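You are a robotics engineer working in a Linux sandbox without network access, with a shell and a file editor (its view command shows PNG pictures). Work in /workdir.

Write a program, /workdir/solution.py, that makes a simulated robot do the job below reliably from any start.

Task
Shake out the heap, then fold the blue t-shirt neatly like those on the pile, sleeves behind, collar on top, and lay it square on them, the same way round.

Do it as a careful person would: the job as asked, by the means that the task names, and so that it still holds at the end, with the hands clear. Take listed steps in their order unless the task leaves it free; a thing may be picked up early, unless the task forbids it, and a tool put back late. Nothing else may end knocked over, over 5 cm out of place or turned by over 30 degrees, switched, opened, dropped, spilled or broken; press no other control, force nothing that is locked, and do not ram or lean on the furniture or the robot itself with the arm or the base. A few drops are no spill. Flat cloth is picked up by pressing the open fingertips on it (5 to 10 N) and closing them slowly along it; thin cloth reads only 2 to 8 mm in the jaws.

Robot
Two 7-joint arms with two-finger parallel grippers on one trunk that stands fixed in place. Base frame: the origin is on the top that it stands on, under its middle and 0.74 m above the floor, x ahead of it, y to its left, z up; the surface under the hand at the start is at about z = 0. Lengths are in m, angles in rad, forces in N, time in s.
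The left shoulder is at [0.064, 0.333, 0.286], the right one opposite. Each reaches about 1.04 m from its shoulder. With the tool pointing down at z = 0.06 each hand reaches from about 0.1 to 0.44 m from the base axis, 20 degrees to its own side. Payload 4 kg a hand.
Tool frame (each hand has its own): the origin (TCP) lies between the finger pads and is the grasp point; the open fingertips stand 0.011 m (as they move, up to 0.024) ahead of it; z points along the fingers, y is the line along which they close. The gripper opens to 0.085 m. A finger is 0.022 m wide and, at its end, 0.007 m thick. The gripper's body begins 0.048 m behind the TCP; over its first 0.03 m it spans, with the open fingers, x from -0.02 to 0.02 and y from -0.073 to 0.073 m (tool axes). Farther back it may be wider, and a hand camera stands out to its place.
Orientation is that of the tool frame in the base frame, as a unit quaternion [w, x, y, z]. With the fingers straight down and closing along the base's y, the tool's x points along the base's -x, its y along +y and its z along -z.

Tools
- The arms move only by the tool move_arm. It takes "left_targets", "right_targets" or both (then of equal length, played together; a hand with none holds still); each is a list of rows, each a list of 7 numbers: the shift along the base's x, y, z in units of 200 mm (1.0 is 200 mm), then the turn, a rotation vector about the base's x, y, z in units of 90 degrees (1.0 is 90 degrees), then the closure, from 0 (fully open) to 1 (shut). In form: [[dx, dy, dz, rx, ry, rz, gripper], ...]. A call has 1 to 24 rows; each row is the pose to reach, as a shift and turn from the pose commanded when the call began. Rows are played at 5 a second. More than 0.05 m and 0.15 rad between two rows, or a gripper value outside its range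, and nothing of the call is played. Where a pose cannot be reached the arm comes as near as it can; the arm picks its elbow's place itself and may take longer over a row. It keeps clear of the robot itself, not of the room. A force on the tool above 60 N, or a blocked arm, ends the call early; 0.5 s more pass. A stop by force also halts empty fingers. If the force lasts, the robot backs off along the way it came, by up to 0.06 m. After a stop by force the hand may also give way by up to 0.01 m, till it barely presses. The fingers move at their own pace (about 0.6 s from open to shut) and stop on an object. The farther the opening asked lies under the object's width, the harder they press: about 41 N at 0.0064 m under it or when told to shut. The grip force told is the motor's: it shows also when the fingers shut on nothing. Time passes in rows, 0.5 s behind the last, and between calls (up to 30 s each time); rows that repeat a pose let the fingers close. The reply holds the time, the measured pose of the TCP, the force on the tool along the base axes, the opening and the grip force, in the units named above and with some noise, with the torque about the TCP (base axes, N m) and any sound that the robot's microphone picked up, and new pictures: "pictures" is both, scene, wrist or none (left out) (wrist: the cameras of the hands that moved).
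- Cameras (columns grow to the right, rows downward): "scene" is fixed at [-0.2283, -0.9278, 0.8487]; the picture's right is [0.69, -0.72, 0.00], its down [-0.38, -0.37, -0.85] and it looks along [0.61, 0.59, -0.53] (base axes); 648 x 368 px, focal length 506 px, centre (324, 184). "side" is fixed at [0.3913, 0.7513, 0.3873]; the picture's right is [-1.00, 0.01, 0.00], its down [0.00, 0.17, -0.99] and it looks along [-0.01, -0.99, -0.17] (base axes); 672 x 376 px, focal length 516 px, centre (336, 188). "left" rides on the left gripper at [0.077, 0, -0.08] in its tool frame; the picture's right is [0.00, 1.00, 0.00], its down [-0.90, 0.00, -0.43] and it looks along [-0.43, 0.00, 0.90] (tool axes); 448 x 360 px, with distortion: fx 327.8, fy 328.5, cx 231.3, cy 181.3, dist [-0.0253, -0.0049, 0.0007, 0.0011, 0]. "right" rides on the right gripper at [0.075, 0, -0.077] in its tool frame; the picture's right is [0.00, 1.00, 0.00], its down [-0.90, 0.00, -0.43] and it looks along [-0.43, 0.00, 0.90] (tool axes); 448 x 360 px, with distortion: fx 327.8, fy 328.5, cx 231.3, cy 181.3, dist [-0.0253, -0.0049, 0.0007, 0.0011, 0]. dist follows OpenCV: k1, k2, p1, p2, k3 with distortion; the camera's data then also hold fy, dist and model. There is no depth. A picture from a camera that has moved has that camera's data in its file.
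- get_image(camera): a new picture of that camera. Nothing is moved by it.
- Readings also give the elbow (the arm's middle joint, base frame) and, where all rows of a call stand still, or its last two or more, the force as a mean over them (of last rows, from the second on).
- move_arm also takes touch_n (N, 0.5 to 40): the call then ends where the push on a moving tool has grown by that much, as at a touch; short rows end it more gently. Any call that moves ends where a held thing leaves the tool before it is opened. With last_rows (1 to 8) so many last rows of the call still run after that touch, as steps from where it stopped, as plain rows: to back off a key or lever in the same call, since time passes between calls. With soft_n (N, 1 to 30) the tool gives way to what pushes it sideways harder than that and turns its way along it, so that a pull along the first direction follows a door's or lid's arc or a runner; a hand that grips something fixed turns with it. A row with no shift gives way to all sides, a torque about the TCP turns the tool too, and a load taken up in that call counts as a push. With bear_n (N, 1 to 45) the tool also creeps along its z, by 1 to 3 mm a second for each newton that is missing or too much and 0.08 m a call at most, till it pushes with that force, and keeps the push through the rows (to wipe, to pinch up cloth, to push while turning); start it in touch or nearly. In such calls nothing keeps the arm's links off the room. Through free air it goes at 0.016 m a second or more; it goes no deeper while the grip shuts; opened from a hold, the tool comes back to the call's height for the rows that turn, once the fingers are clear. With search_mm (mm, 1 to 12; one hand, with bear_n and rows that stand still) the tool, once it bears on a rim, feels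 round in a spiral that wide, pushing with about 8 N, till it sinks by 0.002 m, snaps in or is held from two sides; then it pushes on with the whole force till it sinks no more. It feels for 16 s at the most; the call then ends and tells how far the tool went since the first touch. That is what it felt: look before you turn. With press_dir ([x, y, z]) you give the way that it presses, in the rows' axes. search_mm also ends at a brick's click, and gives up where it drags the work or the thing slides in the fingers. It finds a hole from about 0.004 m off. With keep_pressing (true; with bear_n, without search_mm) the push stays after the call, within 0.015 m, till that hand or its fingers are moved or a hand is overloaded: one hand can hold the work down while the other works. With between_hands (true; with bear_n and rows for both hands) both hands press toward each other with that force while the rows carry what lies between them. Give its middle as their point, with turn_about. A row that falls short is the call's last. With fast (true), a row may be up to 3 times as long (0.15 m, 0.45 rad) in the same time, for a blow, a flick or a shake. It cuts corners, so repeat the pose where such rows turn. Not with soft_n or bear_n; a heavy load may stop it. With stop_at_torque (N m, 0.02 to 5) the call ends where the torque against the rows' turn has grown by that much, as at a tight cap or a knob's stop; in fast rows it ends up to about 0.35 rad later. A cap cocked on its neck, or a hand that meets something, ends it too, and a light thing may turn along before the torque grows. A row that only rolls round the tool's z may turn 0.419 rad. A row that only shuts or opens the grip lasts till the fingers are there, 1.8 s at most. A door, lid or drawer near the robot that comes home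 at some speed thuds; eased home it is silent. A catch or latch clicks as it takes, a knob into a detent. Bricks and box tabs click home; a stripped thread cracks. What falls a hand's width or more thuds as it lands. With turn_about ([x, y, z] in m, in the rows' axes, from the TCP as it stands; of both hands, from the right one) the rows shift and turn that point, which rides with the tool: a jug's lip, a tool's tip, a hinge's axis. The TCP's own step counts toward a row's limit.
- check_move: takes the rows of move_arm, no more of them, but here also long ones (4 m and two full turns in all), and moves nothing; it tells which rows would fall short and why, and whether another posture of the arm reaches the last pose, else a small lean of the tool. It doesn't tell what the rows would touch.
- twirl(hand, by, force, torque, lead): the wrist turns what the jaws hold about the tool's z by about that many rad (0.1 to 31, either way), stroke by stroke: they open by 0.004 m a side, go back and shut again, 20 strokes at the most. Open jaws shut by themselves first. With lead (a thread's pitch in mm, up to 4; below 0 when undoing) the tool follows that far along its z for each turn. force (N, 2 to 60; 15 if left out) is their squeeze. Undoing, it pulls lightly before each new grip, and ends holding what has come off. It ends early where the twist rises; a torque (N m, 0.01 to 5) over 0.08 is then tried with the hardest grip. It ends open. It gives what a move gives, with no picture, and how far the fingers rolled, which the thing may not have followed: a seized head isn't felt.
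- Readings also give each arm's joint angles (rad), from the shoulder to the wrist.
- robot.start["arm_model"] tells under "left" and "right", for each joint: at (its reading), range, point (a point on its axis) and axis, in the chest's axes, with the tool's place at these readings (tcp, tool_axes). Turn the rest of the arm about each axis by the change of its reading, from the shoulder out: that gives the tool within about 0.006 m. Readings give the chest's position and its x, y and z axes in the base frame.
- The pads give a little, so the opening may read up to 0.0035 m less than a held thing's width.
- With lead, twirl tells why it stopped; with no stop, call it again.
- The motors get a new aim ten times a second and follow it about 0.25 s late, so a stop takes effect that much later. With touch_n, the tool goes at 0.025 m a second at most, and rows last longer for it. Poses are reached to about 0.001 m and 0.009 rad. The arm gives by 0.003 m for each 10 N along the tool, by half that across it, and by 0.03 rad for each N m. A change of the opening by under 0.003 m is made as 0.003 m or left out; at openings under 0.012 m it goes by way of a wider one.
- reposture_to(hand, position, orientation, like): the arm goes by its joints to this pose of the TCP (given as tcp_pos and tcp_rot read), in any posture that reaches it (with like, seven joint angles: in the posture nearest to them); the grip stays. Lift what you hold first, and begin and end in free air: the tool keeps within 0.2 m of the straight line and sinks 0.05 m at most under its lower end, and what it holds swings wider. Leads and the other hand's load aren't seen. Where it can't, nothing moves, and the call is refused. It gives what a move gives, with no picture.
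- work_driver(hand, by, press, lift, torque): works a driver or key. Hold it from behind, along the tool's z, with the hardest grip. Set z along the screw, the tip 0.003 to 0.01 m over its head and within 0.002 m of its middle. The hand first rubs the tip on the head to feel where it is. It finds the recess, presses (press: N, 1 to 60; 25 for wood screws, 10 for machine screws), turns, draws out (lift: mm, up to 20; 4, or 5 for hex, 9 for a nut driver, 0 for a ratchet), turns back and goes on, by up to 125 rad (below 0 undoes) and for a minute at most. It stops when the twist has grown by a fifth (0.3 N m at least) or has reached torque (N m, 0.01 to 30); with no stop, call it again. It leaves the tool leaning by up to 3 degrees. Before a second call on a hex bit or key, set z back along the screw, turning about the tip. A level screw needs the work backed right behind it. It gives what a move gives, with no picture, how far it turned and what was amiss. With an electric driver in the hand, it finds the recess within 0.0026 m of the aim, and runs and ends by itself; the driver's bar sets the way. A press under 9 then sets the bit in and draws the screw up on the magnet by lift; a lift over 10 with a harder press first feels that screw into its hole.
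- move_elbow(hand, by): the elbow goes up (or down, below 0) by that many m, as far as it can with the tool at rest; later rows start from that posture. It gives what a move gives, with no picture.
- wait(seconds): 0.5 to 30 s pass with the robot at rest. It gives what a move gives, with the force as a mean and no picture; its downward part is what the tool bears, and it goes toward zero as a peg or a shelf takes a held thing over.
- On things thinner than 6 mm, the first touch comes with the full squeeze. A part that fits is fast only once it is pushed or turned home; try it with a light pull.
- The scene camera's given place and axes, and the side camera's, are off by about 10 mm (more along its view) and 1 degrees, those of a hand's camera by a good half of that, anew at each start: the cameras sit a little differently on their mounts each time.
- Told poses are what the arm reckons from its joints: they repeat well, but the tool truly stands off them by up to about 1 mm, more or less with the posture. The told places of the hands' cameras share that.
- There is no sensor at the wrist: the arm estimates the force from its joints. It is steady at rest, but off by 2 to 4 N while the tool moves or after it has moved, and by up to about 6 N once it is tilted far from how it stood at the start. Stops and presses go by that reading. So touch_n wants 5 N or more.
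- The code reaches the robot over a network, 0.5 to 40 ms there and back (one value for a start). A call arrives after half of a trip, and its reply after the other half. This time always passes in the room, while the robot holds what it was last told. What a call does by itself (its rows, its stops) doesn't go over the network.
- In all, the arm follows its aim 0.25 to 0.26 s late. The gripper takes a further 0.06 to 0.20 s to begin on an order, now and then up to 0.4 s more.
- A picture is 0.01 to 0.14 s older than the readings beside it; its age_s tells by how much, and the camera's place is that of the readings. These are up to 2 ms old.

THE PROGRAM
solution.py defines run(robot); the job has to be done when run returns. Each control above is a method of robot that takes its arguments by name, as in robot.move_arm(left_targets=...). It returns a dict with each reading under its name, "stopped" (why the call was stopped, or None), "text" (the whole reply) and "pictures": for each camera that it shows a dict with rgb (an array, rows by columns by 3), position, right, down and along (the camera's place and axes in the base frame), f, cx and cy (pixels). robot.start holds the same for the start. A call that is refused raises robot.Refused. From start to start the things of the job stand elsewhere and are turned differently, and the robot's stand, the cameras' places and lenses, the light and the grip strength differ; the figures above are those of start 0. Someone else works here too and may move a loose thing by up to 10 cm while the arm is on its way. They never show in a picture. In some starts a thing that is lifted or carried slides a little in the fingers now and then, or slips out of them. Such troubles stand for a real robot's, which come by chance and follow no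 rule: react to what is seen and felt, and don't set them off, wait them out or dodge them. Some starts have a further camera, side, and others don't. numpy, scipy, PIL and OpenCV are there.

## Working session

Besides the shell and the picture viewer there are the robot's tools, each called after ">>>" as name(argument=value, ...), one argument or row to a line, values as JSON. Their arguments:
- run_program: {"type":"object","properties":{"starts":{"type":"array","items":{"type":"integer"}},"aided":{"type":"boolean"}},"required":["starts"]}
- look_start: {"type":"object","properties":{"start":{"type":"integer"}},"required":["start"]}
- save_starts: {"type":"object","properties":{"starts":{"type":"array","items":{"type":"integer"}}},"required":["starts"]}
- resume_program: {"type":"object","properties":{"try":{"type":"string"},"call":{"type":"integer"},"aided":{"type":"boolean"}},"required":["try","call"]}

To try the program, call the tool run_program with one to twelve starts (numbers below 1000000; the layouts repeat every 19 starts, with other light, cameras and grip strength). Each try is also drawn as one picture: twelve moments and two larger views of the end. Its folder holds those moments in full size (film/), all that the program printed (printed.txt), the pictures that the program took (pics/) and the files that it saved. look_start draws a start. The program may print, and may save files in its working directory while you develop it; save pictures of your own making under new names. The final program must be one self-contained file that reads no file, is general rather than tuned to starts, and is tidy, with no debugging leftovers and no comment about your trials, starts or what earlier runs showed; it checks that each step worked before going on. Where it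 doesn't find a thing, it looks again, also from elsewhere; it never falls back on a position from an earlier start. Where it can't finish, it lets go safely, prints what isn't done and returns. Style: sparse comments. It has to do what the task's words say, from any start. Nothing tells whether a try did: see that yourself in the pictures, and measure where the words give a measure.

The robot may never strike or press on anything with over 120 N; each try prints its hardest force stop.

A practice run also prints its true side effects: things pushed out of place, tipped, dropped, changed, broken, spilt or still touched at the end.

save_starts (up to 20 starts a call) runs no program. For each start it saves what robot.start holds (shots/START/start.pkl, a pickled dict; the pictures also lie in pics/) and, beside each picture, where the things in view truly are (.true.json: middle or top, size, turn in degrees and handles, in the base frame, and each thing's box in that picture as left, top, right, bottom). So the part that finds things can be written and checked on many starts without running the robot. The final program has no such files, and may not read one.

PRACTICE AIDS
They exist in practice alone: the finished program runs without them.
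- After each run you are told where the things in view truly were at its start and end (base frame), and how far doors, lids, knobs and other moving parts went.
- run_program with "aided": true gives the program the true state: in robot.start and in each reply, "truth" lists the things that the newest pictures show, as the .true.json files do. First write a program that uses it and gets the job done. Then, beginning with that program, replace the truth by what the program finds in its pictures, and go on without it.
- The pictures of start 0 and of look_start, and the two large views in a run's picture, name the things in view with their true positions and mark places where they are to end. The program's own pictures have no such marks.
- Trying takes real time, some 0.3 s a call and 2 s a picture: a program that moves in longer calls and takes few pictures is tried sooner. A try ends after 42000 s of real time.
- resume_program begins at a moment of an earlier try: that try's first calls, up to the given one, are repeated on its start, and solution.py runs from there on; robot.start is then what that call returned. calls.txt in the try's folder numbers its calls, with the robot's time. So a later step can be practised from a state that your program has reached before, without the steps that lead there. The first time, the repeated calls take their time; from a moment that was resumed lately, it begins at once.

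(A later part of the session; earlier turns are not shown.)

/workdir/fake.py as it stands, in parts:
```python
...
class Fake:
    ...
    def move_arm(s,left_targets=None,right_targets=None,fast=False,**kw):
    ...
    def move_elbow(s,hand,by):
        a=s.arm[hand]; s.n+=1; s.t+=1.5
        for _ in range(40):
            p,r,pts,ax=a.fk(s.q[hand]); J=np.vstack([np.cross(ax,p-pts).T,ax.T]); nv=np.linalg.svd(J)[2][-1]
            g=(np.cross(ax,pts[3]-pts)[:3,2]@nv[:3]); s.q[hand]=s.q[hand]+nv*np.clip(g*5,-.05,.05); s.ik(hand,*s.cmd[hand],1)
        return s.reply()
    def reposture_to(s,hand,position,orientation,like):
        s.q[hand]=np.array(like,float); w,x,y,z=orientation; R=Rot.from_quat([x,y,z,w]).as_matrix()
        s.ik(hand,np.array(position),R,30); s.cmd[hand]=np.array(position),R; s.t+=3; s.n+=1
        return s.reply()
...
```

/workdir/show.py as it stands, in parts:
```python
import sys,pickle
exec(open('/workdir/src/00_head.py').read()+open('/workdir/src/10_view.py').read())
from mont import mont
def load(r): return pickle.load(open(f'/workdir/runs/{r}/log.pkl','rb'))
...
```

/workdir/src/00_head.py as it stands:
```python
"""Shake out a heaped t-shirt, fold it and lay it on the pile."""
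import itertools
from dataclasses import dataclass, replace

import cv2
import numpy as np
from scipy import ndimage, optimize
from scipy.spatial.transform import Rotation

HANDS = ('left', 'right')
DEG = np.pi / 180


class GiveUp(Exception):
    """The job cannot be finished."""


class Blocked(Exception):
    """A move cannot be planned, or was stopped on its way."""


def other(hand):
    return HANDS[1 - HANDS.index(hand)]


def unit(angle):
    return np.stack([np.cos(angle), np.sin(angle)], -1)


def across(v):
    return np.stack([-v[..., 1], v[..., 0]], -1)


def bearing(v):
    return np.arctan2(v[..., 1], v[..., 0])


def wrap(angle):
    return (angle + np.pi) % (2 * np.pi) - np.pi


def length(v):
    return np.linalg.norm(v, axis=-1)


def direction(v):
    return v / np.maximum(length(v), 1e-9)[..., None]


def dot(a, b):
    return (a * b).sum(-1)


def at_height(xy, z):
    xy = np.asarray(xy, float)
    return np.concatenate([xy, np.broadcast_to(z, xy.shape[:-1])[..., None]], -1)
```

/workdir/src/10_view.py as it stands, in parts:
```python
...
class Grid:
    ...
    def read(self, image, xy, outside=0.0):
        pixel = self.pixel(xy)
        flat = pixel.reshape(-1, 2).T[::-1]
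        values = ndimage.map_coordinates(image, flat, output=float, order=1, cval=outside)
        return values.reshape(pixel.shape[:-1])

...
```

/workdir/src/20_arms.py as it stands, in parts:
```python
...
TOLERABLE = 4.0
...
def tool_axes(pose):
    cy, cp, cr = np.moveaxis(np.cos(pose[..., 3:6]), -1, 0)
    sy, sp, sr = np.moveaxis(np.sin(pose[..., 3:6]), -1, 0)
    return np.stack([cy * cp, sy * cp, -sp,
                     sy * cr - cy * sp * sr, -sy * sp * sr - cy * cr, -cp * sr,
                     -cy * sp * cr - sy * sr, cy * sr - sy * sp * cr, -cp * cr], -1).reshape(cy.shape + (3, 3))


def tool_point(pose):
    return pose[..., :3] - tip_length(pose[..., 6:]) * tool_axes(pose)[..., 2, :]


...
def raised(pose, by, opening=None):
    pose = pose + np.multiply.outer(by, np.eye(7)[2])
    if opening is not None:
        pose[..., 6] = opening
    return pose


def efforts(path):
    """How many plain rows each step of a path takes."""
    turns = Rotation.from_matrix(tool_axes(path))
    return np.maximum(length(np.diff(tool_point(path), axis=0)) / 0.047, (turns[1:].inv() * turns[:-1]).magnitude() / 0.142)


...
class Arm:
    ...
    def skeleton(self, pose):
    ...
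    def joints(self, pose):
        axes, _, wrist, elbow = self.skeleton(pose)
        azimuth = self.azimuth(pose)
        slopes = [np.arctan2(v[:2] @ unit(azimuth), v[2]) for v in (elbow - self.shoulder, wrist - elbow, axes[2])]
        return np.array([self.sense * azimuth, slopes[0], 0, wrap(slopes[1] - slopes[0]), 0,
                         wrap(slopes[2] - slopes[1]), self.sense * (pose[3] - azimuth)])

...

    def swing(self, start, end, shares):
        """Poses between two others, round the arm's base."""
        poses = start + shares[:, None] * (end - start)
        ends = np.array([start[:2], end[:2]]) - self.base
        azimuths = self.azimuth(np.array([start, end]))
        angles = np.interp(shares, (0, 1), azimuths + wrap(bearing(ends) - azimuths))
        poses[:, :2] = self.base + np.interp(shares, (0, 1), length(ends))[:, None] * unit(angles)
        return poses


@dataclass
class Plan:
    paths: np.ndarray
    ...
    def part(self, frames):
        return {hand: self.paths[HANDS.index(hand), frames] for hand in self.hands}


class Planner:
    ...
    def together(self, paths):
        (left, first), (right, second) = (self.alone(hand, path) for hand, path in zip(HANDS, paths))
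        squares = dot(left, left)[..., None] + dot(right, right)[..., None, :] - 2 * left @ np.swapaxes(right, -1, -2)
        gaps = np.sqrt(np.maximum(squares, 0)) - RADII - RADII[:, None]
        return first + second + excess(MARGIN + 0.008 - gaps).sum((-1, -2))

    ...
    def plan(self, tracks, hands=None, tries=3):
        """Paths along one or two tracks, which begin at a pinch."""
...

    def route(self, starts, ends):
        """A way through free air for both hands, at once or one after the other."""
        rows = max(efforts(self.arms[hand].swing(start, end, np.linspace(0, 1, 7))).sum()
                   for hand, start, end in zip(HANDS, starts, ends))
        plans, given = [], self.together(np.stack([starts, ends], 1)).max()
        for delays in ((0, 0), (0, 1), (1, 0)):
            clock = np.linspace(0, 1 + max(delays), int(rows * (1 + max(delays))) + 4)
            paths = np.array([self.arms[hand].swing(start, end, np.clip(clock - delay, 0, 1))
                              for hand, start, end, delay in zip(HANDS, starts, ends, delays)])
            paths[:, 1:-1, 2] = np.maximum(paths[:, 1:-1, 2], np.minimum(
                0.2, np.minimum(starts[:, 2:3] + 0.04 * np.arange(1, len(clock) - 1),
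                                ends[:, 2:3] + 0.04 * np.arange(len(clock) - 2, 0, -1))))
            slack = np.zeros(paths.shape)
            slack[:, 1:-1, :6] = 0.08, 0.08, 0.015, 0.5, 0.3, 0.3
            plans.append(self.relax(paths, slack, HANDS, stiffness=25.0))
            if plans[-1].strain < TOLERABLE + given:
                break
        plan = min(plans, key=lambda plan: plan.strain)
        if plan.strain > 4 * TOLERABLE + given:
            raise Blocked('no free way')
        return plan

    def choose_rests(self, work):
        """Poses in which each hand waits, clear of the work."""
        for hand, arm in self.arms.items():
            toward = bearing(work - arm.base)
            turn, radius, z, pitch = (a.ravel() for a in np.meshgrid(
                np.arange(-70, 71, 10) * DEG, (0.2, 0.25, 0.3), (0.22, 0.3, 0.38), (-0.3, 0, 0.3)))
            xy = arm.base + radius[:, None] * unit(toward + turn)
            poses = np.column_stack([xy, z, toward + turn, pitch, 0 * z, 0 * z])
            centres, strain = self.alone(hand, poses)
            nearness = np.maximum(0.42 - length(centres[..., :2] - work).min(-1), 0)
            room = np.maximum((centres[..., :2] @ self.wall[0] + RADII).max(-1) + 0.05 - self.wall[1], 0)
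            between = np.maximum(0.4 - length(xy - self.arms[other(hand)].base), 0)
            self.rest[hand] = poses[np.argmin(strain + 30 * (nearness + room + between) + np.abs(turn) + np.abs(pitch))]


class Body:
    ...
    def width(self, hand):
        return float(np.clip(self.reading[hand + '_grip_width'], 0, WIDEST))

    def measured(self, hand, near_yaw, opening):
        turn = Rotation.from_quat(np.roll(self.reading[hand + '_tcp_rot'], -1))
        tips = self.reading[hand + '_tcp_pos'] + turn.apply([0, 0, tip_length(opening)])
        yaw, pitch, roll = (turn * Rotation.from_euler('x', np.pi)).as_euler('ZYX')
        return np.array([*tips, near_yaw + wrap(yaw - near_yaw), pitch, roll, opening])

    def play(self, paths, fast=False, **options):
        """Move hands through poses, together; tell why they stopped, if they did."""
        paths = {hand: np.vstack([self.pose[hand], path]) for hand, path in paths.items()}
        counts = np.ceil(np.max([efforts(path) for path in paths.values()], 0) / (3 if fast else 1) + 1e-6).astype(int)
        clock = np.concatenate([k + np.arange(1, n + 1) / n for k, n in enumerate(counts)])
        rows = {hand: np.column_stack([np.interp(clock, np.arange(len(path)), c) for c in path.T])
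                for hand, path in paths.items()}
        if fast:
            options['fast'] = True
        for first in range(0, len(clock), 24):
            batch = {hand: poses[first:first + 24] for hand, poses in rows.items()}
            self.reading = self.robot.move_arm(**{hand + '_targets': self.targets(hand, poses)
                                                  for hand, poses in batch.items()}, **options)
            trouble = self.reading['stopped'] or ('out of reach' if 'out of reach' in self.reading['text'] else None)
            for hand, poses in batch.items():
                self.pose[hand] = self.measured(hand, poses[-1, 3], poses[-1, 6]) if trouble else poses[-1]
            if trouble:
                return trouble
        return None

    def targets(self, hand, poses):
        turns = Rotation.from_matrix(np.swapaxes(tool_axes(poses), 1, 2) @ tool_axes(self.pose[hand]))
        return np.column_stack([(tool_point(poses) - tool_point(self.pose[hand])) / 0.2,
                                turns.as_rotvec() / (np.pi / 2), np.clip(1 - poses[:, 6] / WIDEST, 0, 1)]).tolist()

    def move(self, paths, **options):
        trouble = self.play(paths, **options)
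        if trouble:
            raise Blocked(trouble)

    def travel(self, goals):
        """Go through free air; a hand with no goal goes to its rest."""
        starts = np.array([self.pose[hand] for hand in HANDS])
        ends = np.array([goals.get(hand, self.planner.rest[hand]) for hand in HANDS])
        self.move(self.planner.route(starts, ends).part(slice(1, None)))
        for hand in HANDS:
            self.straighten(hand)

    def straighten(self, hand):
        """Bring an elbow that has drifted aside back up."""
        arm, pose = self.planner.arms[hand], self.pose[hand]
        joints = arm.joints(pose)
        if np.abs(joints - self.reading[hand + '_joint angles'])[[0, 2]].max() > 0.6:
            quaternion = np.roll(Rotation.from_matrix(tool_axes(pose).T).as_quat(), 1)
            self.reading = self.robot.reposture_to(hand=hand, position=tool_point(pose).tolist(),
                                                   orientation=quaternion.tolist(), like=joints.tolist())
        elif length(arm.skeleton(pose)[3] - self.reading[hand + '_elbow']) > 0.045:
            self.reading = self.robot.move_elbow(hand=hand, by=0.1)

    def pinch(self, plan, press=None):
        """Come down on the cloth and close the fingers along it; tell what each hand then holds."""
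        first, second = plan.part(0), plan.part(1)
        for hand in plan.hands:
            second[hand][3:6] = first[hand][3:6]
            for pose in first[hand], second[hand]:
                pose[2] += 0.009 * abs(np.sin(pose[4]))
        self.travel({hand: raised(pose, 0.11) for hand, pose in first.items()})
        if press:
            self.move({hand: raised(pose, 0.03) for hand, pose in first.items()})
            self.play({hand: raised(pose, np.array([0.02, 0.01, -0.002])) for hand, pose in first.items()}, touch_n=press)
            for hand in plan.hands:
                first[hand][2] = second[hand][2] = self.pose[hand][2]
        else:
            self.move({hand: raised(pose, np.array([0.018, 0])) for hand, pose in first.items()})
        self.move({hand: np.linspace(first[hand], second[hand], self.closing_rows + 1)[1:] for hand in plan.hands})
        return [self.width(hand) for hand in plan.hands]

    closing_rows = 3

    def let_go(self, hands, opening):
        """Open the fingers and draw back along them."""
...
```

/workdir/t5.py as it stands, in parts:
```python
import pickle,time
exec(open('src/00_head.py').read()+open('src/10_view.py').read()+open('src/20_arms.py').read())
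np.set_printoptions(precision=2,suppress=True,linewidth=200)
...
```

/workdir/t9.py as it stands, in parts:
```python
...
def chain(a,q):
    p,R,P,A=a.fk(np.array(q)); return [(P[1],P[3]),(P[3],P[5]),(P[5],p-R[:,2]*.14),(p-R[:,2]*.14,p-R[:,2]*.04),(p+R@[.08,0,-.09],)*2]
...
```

View /workdir/v/a.png

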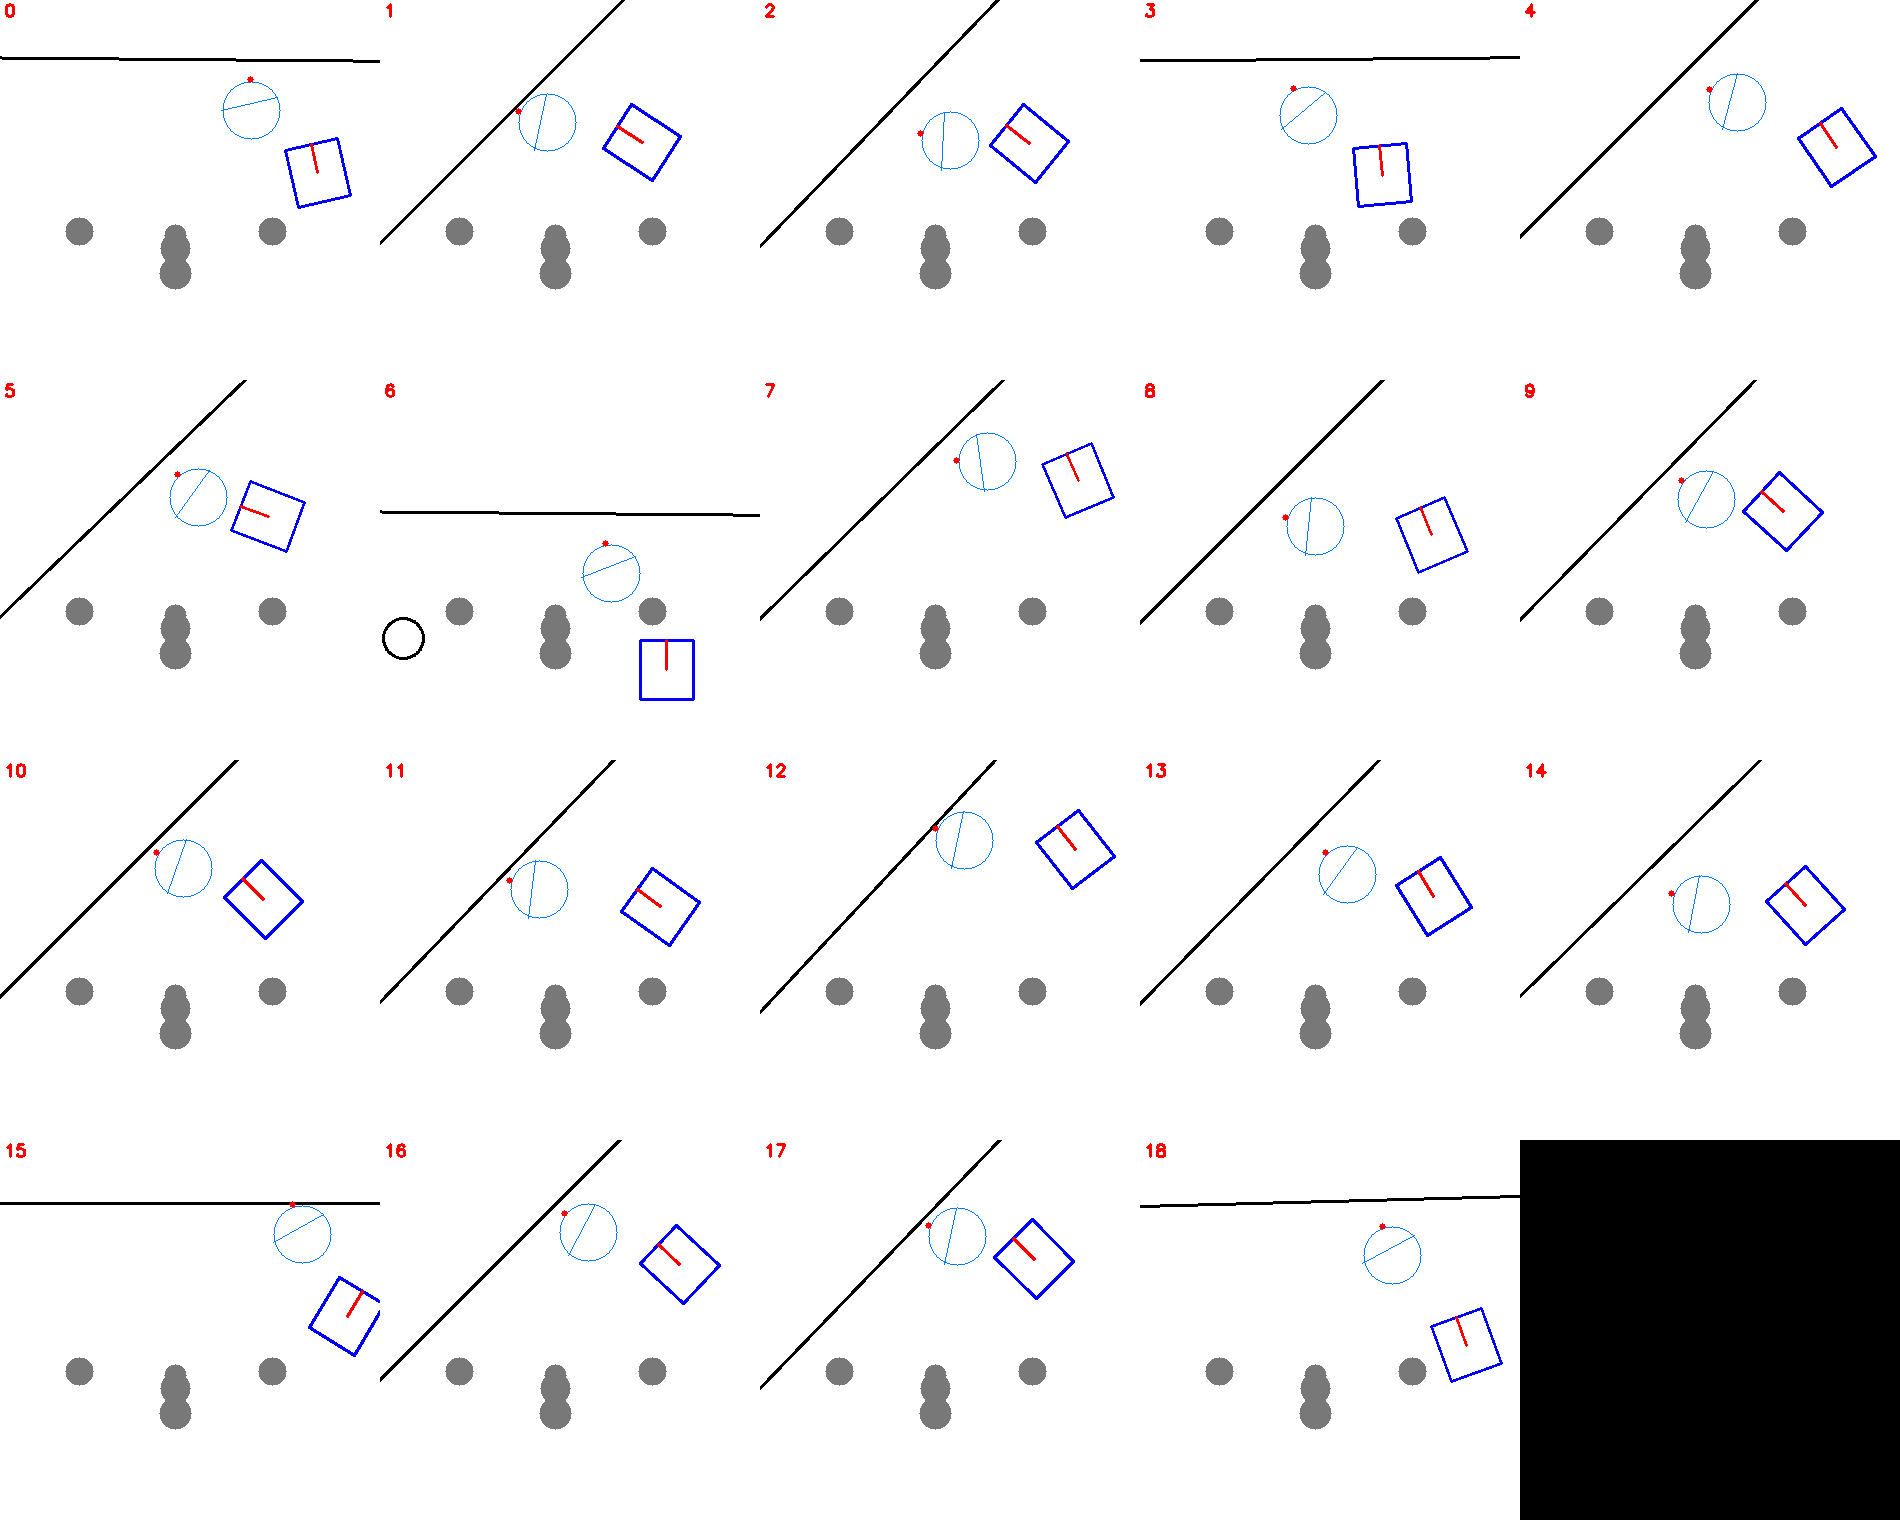

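```bash
cd /workdir; cp src/20_arms.py old_arms.py; python3 - <<'E'
s=open('src/20_arms.py').read()
a=s.index('    def swing(self'); b=s.index('@dataclass\nclass Plan')
s=s[:a]+'''    def polar(self, pose):
        offset, azimuth = pose[:2] - self.base, self.azimuth(pose)
        return np.array([azimuth + wrap(bearing(offset) - azimuth), length(offset), *pose[2:]])

    def cartesian(self, polar):
        return np.concatenate([self.base + polar[..., 1:2] * unit(polar[..., 0]), polar[..., 2:]], -1)


'''+s[b:]
a=s.index('    def route(self'); b=s.index('    def choose_rests')
s=s[:a]+'''    def route(self, starts, ends):
        """A way through free air for both hands, from random trees grown at its two ends."""
        arms, random = list(self.arms.values()), np.random.default_rng(0)
        first, last = (np.array([arm.polar(pose) for arm, pose in zip(arms, pair)]) for pair in (starts, ends))
        allowed = TOLERABLE / 2 + 1.5 * self.together(np.stack([starts, ends], 1)).max()

        def poses(states):
            return np.array([arm.cartesian(states[..., k, :]) for k, arm in enumerate(arms)])

        def far(a, b):
            return length((a - b) * [0.5, 1, 1, 0.2, 0.35, 0.35, 0]).max(-1)

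        def free(a, b):
            return self.together(poses(np.linspace(a, b, 32))).max(0) < allowed

        trees, ways = ([[first]], [[last]]), [[first, last]] if free(first, last) else []
        for spread in np.linspace(0.3, 1.5, 40):
            if ways:
                way = np.array(min(ways, key=lambda way: sum(map(far, way, way[1:]))))
                return poses(np.concatenate([np.linspace(a, b, int(far(a, b) / 0.01) + 2)[1:] for a, b in zip(way, way[1:])]))
            shares = np.clip(random.uniform(-0.5, 1.5, (80, 2, 1)) + random.normal(0, spread / 4, (80, 2, 7)), 0, 1)
            vias = first + shares * (last - first) + spread * random.normal(0, [0.35, 0.08, 0.06, 0.4, 0.2, 0.2, 0], (80, 2, 7))
            vias[..., 2] = np.maximum(vias[..., 2], np.minimum(first, last)[:, 2])
            vias = vias[(self.together(poses(vias)) < TOLERABLE / 4) & (vias[..., 1] > 0.12).all(1)][:40]
            if not len(vias):
                continue
            links = []
            for tree in trees:
                tips = np.array([chain[-1] for chain in tree])
                nearest = far(vias[:, None], tips).argmin(1)
                links.append([tree[k] + [via] if good else None for k, via, good in zip(nearest, vias, free(tips[nearest], vias))])
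                tree.extend(filter(None, links[-1]))
            ways = [out + back[-2::-1] for out, back in zip(*links) if out and back]
        raise Blocked('no free way')

'''+s[b:]
a=s.index('    def play(self'); b=s.index('    def targets(self')
s=s[:a]+'''    def play(self, paths, fast=False, smooth=False, **options):
        """Move hands through poses, together; tell why they stopped, if they did."""
        paths = {hand: np.vstack([self.pose[hand], path]) for hand, path in paths.items()}
        steps = np.max([efforts(path) for path in paths.values()], 0) / (3 if fast else 1) + 1e-6
        if smooth:
            total = np.append(0, np.cumsum(steps))
            clock = np.interp(np.linspace(0, total[-1], int(total[-1] * 1.02) + 2)[1:], total, np.arange(len(total)))
        else:
            clock = np.concatenate([k + np.arange(1, n + 1) / n for k, n in enumerate(np.ceil(steps * 1.02))])
        rows = {hand: np.column_stack([np.interp(clock, np.arange(len(path)), c) for c in path.T])
                for hand, path in paths.items()}
        if fast:
            options['fast'] = True
        first = 0
        while first < len(clock):
            count = min(self.safe_rows(hand, poses[first:first + 24]) for hand, poses in rows.items())
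            batch = {hand: poses[first:first + count] for hand, poses in rows.items()}
            self.reading = self.robot.move_arm(**{hand + '_targets': self.targets(hand, poses)
                                                  for hand, poses in batch.items()}, **options)
            trouble = self.reading['stopped'] or ('out of reach' if 'out of reach' in self.reading['text'] else None)
            for hand, poses in batch.items():
                self.pose[hand] = self.measured(hand, poses[-1, 3], poses[-1, 6]) if trouble else poses[-1]
            if trouble:
                return trouble
            first += count
            if first < len(clock):
                for hand in paths:
                    self.straighten(hand, 0.06)
        return None

    def drift(self, hand):
        return self.reading[hand + '_elbow'] - self.planner.arms[hand].skeleton(self.pose[hand])[3]

    def safe_rows(self, hand, poses):
        """Twisting the hand swings the elbow aside: how many rows can go before it is set right."""
        arm, (normal, offset) = self.planner.arms[hand], self.planner.wall
        twist = np.abs(poses[:, 3] - arm.azimuth(poses) - self.pose[hand][3] + arm.azimuth(self.pose[hand]))
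        room = offset - 0.075 - (arm.skeleton(poses)[3] + self.drift(hand))[:, :2] @ normal
        beyond = 0.125 * twist > np.clip(room, 0.04, 0.18)
        return max(beyond.argmax(), 1) if beyond.any() else len(poses)

'''+s[b:]
a=s.index('    def travel(self'); 
s=s[:a]+'''    def travel(self, goals):
        """Go through free air; a hand with no goal goes to its rest."""
        starts = np.array([self.pose[hand] for hand in HANDS])
        ends = np.array([goals.get(hand, self.planner.rest[hand]) for hand in HANDS])
        self.move(dict(zip(HANDS, self.planner.route(starts, ends))), smooth=True)
        for hand in HANDS:
            self.straighten(hand, 0.045)
            if length(self.drift(hand)) > 0.07:
                self.reposture(hand)

    def straighten(self, hand, limit):
        if length(self.drift(hand)) > limit:
            self.reading = self.robot.move_elbow(hand=hand, by=0.2)

    def reposture(self, hand):
        pose = self.pose[hand]
        quaternion = np.roll(Rotation.from_matrix(tool_axes(pose).T).as_quat(), 1)
        with contextlib.suppress(self.robot.Refused):
            self.reading = self.robot.reposture_to(
                hand=hand, position=tool_point(pose).tolist(), orientation=quaternion.tolist(),
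                like=self.planner.arms[hand].joints(pose).tolist())

    def pinch(self, plan, hover=0.1, press=None):
        """Come down on the cloth and close the fingers along it; tell what each hand then holds."""
        first, second = plan.part(0), plan.part(1)
        for hand in plan.hands:
            second[hand][3:6] = first[hand][3:6]
            for pose in first[hand], second[hand]:
                pose[2] += 0.009 * abs(np.sin(pose[4]))
        self.travel({hand: raised(pose, hover) for hand, pose in first.items()})
        if press:
            self.move({hand: raised(pose, 0.02) for hand, pose in first.items()})
            self.play({hand: raised(pose, np.array([0.01, -0.004])) for hand, pose in first.items()}, touch_n=press)
            for hand in plan.hands:
                first[hand][2] = second[hand][2] = self.pose[hand][2]
        else:
            self.move({hand: raised(pose, np.array([0.018, 0])) for hand, pose in first.items()})
        self.move(second)
        return [self.width(hand) for hand in plan.hands]

    def let_go(self, hands, opening):
        """Open the fingers and draw back along them."""
        self.move({hand: raised(self.pose[hand], 0.002 + opening / 2 * abs(np.sin(self.pose[hand][5])), opening) for hand in hands})
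        self.withdraw(hands)

    def withdraw(self, hands):
        paths = {}
        for hand in hands:
            clear = self.pose[hand] - np.append(0.03 * tool_axes(self.pose[hand])[2], np.zeros(4))
            paths[hand] = raised(clear, np.array([0.01, 0.055]))
        self.move(paths)

'''
open('src/20_arms.py','w').write(s)
h=open('src/00_head.py').read().replace('import itertools','import contextlib\nimport itertools'); open('src/00_head.py','w').write(h)
E
python3 - <<'E'
import json,glob
for f in sorted(glob.glob('/workdir/shots/0/pics/*.true.json'))[:2]:
    j=json.load(open(f)); print(f,json.dumps(j)[:1500])
E
grep -h "move_arm r1 \|move_arm r2 " runs/009_start209/log.txt runs/009_start247/log.txt | cut -c1-150 | head -12; grep -A14 "PLAN s2" runs/009_start247/log.txt | cut -c1-230
```

```text
/workdir/shots/0/pics/000_left.true.json {"time_s": 0.0, "things": [{"name": "blue t-shirt", "centre": [0.473, -0.26, 0.034], "corners": [[0.518, -0.362, 0.006], [0.581, -0.25, 0.002], [0.473, -0.139, 0.01], [0.374, -0.281, 0.004]], "top_z": 0.121, "own_corners": [[0.379, -0.24, 0.002], [0.455, -0.294, 0.001], [0.518, -0.349, 0.001], [0.475, -0.156, 0.001]], "lies_open": 0.24, "neck": [0.579, -0.256, 0.009], "box": [21, 29, 185, 180]}, {"name": "folded blue t-shirt", "centre": [0.261, -0.486, 0.03], "size": [0.18, 0.199, 0.02], "yaw": -77.0, "tilt": 0, "foot_top_z": [0.02, 0.041]}, {"name": "folded blue t-shirt", "centre": [0.254, -0.479, 0.01], "size": [0.18, 0.199, 0.02], "yaw": -80.0, "tilt": 0, "foot_top_z": [-0.002, 0.022]}]}
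/workdir/shots/0/pics/000_right.true.json {"time_s": 0.0, "things": [{"name": "blue t-shirt", "centre": [0.473, -0.26, 0.034], "corners": [[0.518, -0.362, 0.006], [0.581, -0.25, 0.002], [0.473, -0.139, 0.01], [0.374, -0.281, 0.004]], "top_z": 0.121, "own_corners": [[0.379, -0.24, 0.002], [0.455, -0.294, 0.001], [0.518, -0.349, 0.001], [0.475, -0.156, 0.001]], "lies_open": 0.24, "neck": [0.579, -0.256, 0.009], "box": [365, 81, 466, 224]}, {"name": "folded blue t-shirt", "centre": [0.261, -0.486, 0.03], "size": [0.18, 0.199, 0.02], "yaw": -77.0, "tilt": 0, "foot_top_z": [0.02, 0.041], "box": [219, -8, 386, 77]}, {"name": "folded blue t-shirt", "centre": [0.254, -0.479, 0.01], "size": [0.18, 0.199, 0.02], "yaw": -80.0, "tilt": 0, "foot_top_z": [-0.002, 0.022]}]}
#6 t=24.3 move_arm r1 1.2s/43 | l [ 0.464 -0.159  0.028] F[-1  0  7] w0.0043 q[ 0.9  1.   0.   1.1 -0.   1.  -2.8] | r [ 0.518 -0.343  0.026] F[-2  2 
#12 t=34.1 move_arm r1 1.2s/32 | l [0.395 0.338 0.037] F[0 0 0] w0.0356 q[-0.1  0.6 -0.1  2.3  0.1  0.3 -0.6] | r [0.033 0.128 0.037] F[0 0 1] w0.0351
#13 t=35.0 move_arm r2 0.9s/6 | l [0.394 0.337 0.128] F[0 0 1] w0.0356 q[-0.1  0.3 -0.1  2.2  0.1  0.6 -0.6] | r [0.033 0.129 0.127] F[ 0  1 -1] w0.03
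#12 t=40.4 move_arm r1 1.1s/20 | l [0.49  0.21  0.037] F[ 0 -1  1] w0.0351 q[ 0.4  0.7  0.2  1.9 -0.2  0.6 -1.6] | r [ 0.49  -0.21   0.037] F[ 0  1 -1
#13 t=41.4 move_arm r2 1.0s/13 | l [0.489 0.21  0.127] F[0 0 0] w0.0351 q[ 0.4  0.5  0.2  1.8 -0.2  0.8 -1.7] | r [ 0.49  -0.21   0.127] F[ 1  2 -1] w
#29 t=70.3 move_arm r2 1.8s/13 | l [0.566 0.277 0.111] F[ 0 -1  0] w0.0400 q[ 0.   0.5 -0.1  1.9  0.   0.4  0.2] | r [0.327 0.339 0.113] F[0 2 2] w0.0
#43 t=96.3 move_arm r1 2.1s/45 | l [0.34  0.284 0.029] F[2 0 0] w0.0257 q[ 0.1  0.5 -0.1  2.4  0.2  0.1  0. ] | r [0.507 0.002 0.03 ] F[0 1 2] w0.0251
#44 t=97.3 move_arm r2 1.0s/18 | l [0.339 0.285 0.12 ] F[1 0 1] w0.0257 q[-0.1  0.2 -0.3  2.3  0.1  0.5  0.1] | r [0.498 0.003 0.118] F[ 1  1 -1] w0.0
#55 t=109.6 move_arm r1 1.4s/21 | l [0.531 0.241 0.029] F[ 0 -1  1] w0.0251 q[ 0.2  0.8  0.   1.8 -0.1  0.6 -1.4] | r [0.208 0.097 0.029] F[-2  0  3] 
#56 t=110.7 move_arm r2 1.1s/11 | l [0.529 0.241 0.119] F[0 0 1] w0.0251 q[ 0.2  0.6  0.1  1.7 -0.   0.8 -1.4] | r [0.207 0.095 0.119] F[0 0 0] w0.024
#68 t=128.4 move_arm r1 1.4s/26 | l [0.5   0.225 0.05 ] F[-1  2  0] w0.0300 q[-0.2  0.9 -0.3  1.6 -0.2  1.   0.3] | r [0.37  0.259 0.047] F[-2  0  0] 
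#69 t=130.1 move_arm r2 1.7s/13 | l [0.508 0.236 0.137] F[ 1 -1  0] w0.0300 q[-0.2  0.7 -0.3  1.5 -0.2  1.2  0.3] | r [0.367 0.265 0.135] F[-1  2  1] 
PLAN s2 ('right', 'left') cost 1.0 strain 0.1 pitch [-1.  0.]
#20 t=54.4 move_arm r14 3.9s/9 | l [0.232 0.119 0.131] F[0 1 1] w0.0400 q[ 1.   0.2  0.1  2.3 -0.   0.6 -2.4] | r [ 0.231 -0.128  0.131] F[0 1 1] w0.0397 q[ 0.6  0.2 -0.3  2.3  0.1  0.6  0.6] 
#21 t=55.5 move_arm r3 1.1s/10 | l [0.233 0.119 0.024] F[0 0 7] w0.0408 q[ 0.9  0.6  0.1  2.4 -0.1  0.2 -2.3] | r [ 0.233 -0.127  0.024] F[ 0  1 10] w0.0405 q[ 0.8  0.6 -0.1  2.4  0.3  0.2  0.4] 
#22 t=56.7 move_arm r3 1.2s/22 | l [0.214 0.119 0.026] F[ 3 -1 10] w0.0008 q[ 1.   0.5  0.1  2.5 -0.1  0.2 -2.4] | r [ 0.214 -0.127  0.026] F[3 2 9] w0.0019 q[ 0.9  0.5 -0.1  2.5  0.3  0.1  0.3] 
#23 t=60.8 move_arm r18 4.1s/91 | l [ 0.465 -0.112  0.458] F[-2  1 -2] w0.0008 q[ 0.8  0.7 -0.   0.5  0.   1.8 -0.6] | r [ 0.224 -0.051  0.459] F[0 0 0] w0.0016 q[ 0.5  0.  -0.5  1.3  0.   1.7 -1.3] 
#24 t=63.1 move_arm r5 2.3s/41 fast | l [ 0.463 -0.113  0.458] F[ 0  0 -2] w0.0008 q[ 0.8  0.6 -0.   0.5  0.   1.8 -0.6] | r [ 0.223 -0.051  0.459] F[0 1 0] w0.0016 q[ 0.5  0.  -0.5  1.4  0.   1.7 -1.3] 
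#27 t=67.4 move_arm r14 4.3s/66 | l [0.561 0.257 0.035] F[ 0 -2  0] w0.0008 q[ 0.1  0.7 -0.1  2.  -0.   0.2  0.2] | r [0.322 0.32  0.036] F[0 1 0] w0.0016 q[ 1.1  1.2 -0.4  0.8  0.4  1.1 -1.6] 
#28 t=68.5 move_arm r3 1.1s/15 | l [0.569 0.274 0.027] F[-1 -1  6] w0.0405 q[ 0.   0.7 -0.1  2.   0.   0.2  0.2] | r [0.329 0.339 0.026] F[ 0 -1  4] w0.0408 q[ 1.1  1.3 -0.4  0.6  0.4  1.2 -1.6] 
#29 t=70.3 move_arm r2 1.8s/13 | l [0.566 0.277 0.111] F[ 0 -1  0] w0.0400 q[ 0.   0.5 -0.1  1.9  0.   0.4  0.2] | r [0.327 0.339 0.113] F[0 2 2] w0.0408 q[ 1.1  1.2 -0.4  0.5  0.4  1.4 -1.6] 
#30 t=73.8 move_arm r14 3.5s/8 | l [0.295 0.516 0.243] F[ 2 -1  1] w0.0000 q[-0.5  0.1  0.2  2.  -0.   1.1  0. ] | r [0.376 0.129 0.45 ] F[-1  1  1] w0.0853 q[ 1.   0.6 -0.3  0.6  0.5  1.9 -1.4] 
#32 t=78.3 move_arm r19 4.5s/12 | l [0.296 0.515 0.243] F[ 1 -1  1] w0.0000 q[-0.5  0.1  0.2  2.  -0.   1.1  0. ] | r [0.413 0.101 0.449] F[0 2 1] w0.0853 q[ 0.5  0.7 -0.9  0.6  0.3  1.9  1. ] 
#33 t=81.1 reposture r0 2.8s/7 | r [0.413 0.1   0.45 ] F[-1  1 -1] w0.0853 q[ 0.7  0.6 -0.1  0.6 -0.2  1.9  1.2] 
LOOK s2 [[0.556, 0.255, 0.002], [0.342, 0.31, 0.002], [0.233, 0.059, 0.003], [0.49, -0.009, 0.001]] [0.34, -0.069, 0.002] 0.91 0.024
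PLAN side0 ('left', 'right') cost 1012.3 strain 3749.6 pitch [-2. 25.]
#37 t=84.7 move_arm r10 3.6s/8 | l [0.34  0.286 0.131] F[-1  0  0] w0.0405 q[ 0.   0.2 -0.2  2.3  0.1  0.6  0.1] | r [0.502 0.    0.133] F[-2  1  0] w0.0405 q[0.9 0.6 0.  1.7 0.6 0.7 1.6] 
```

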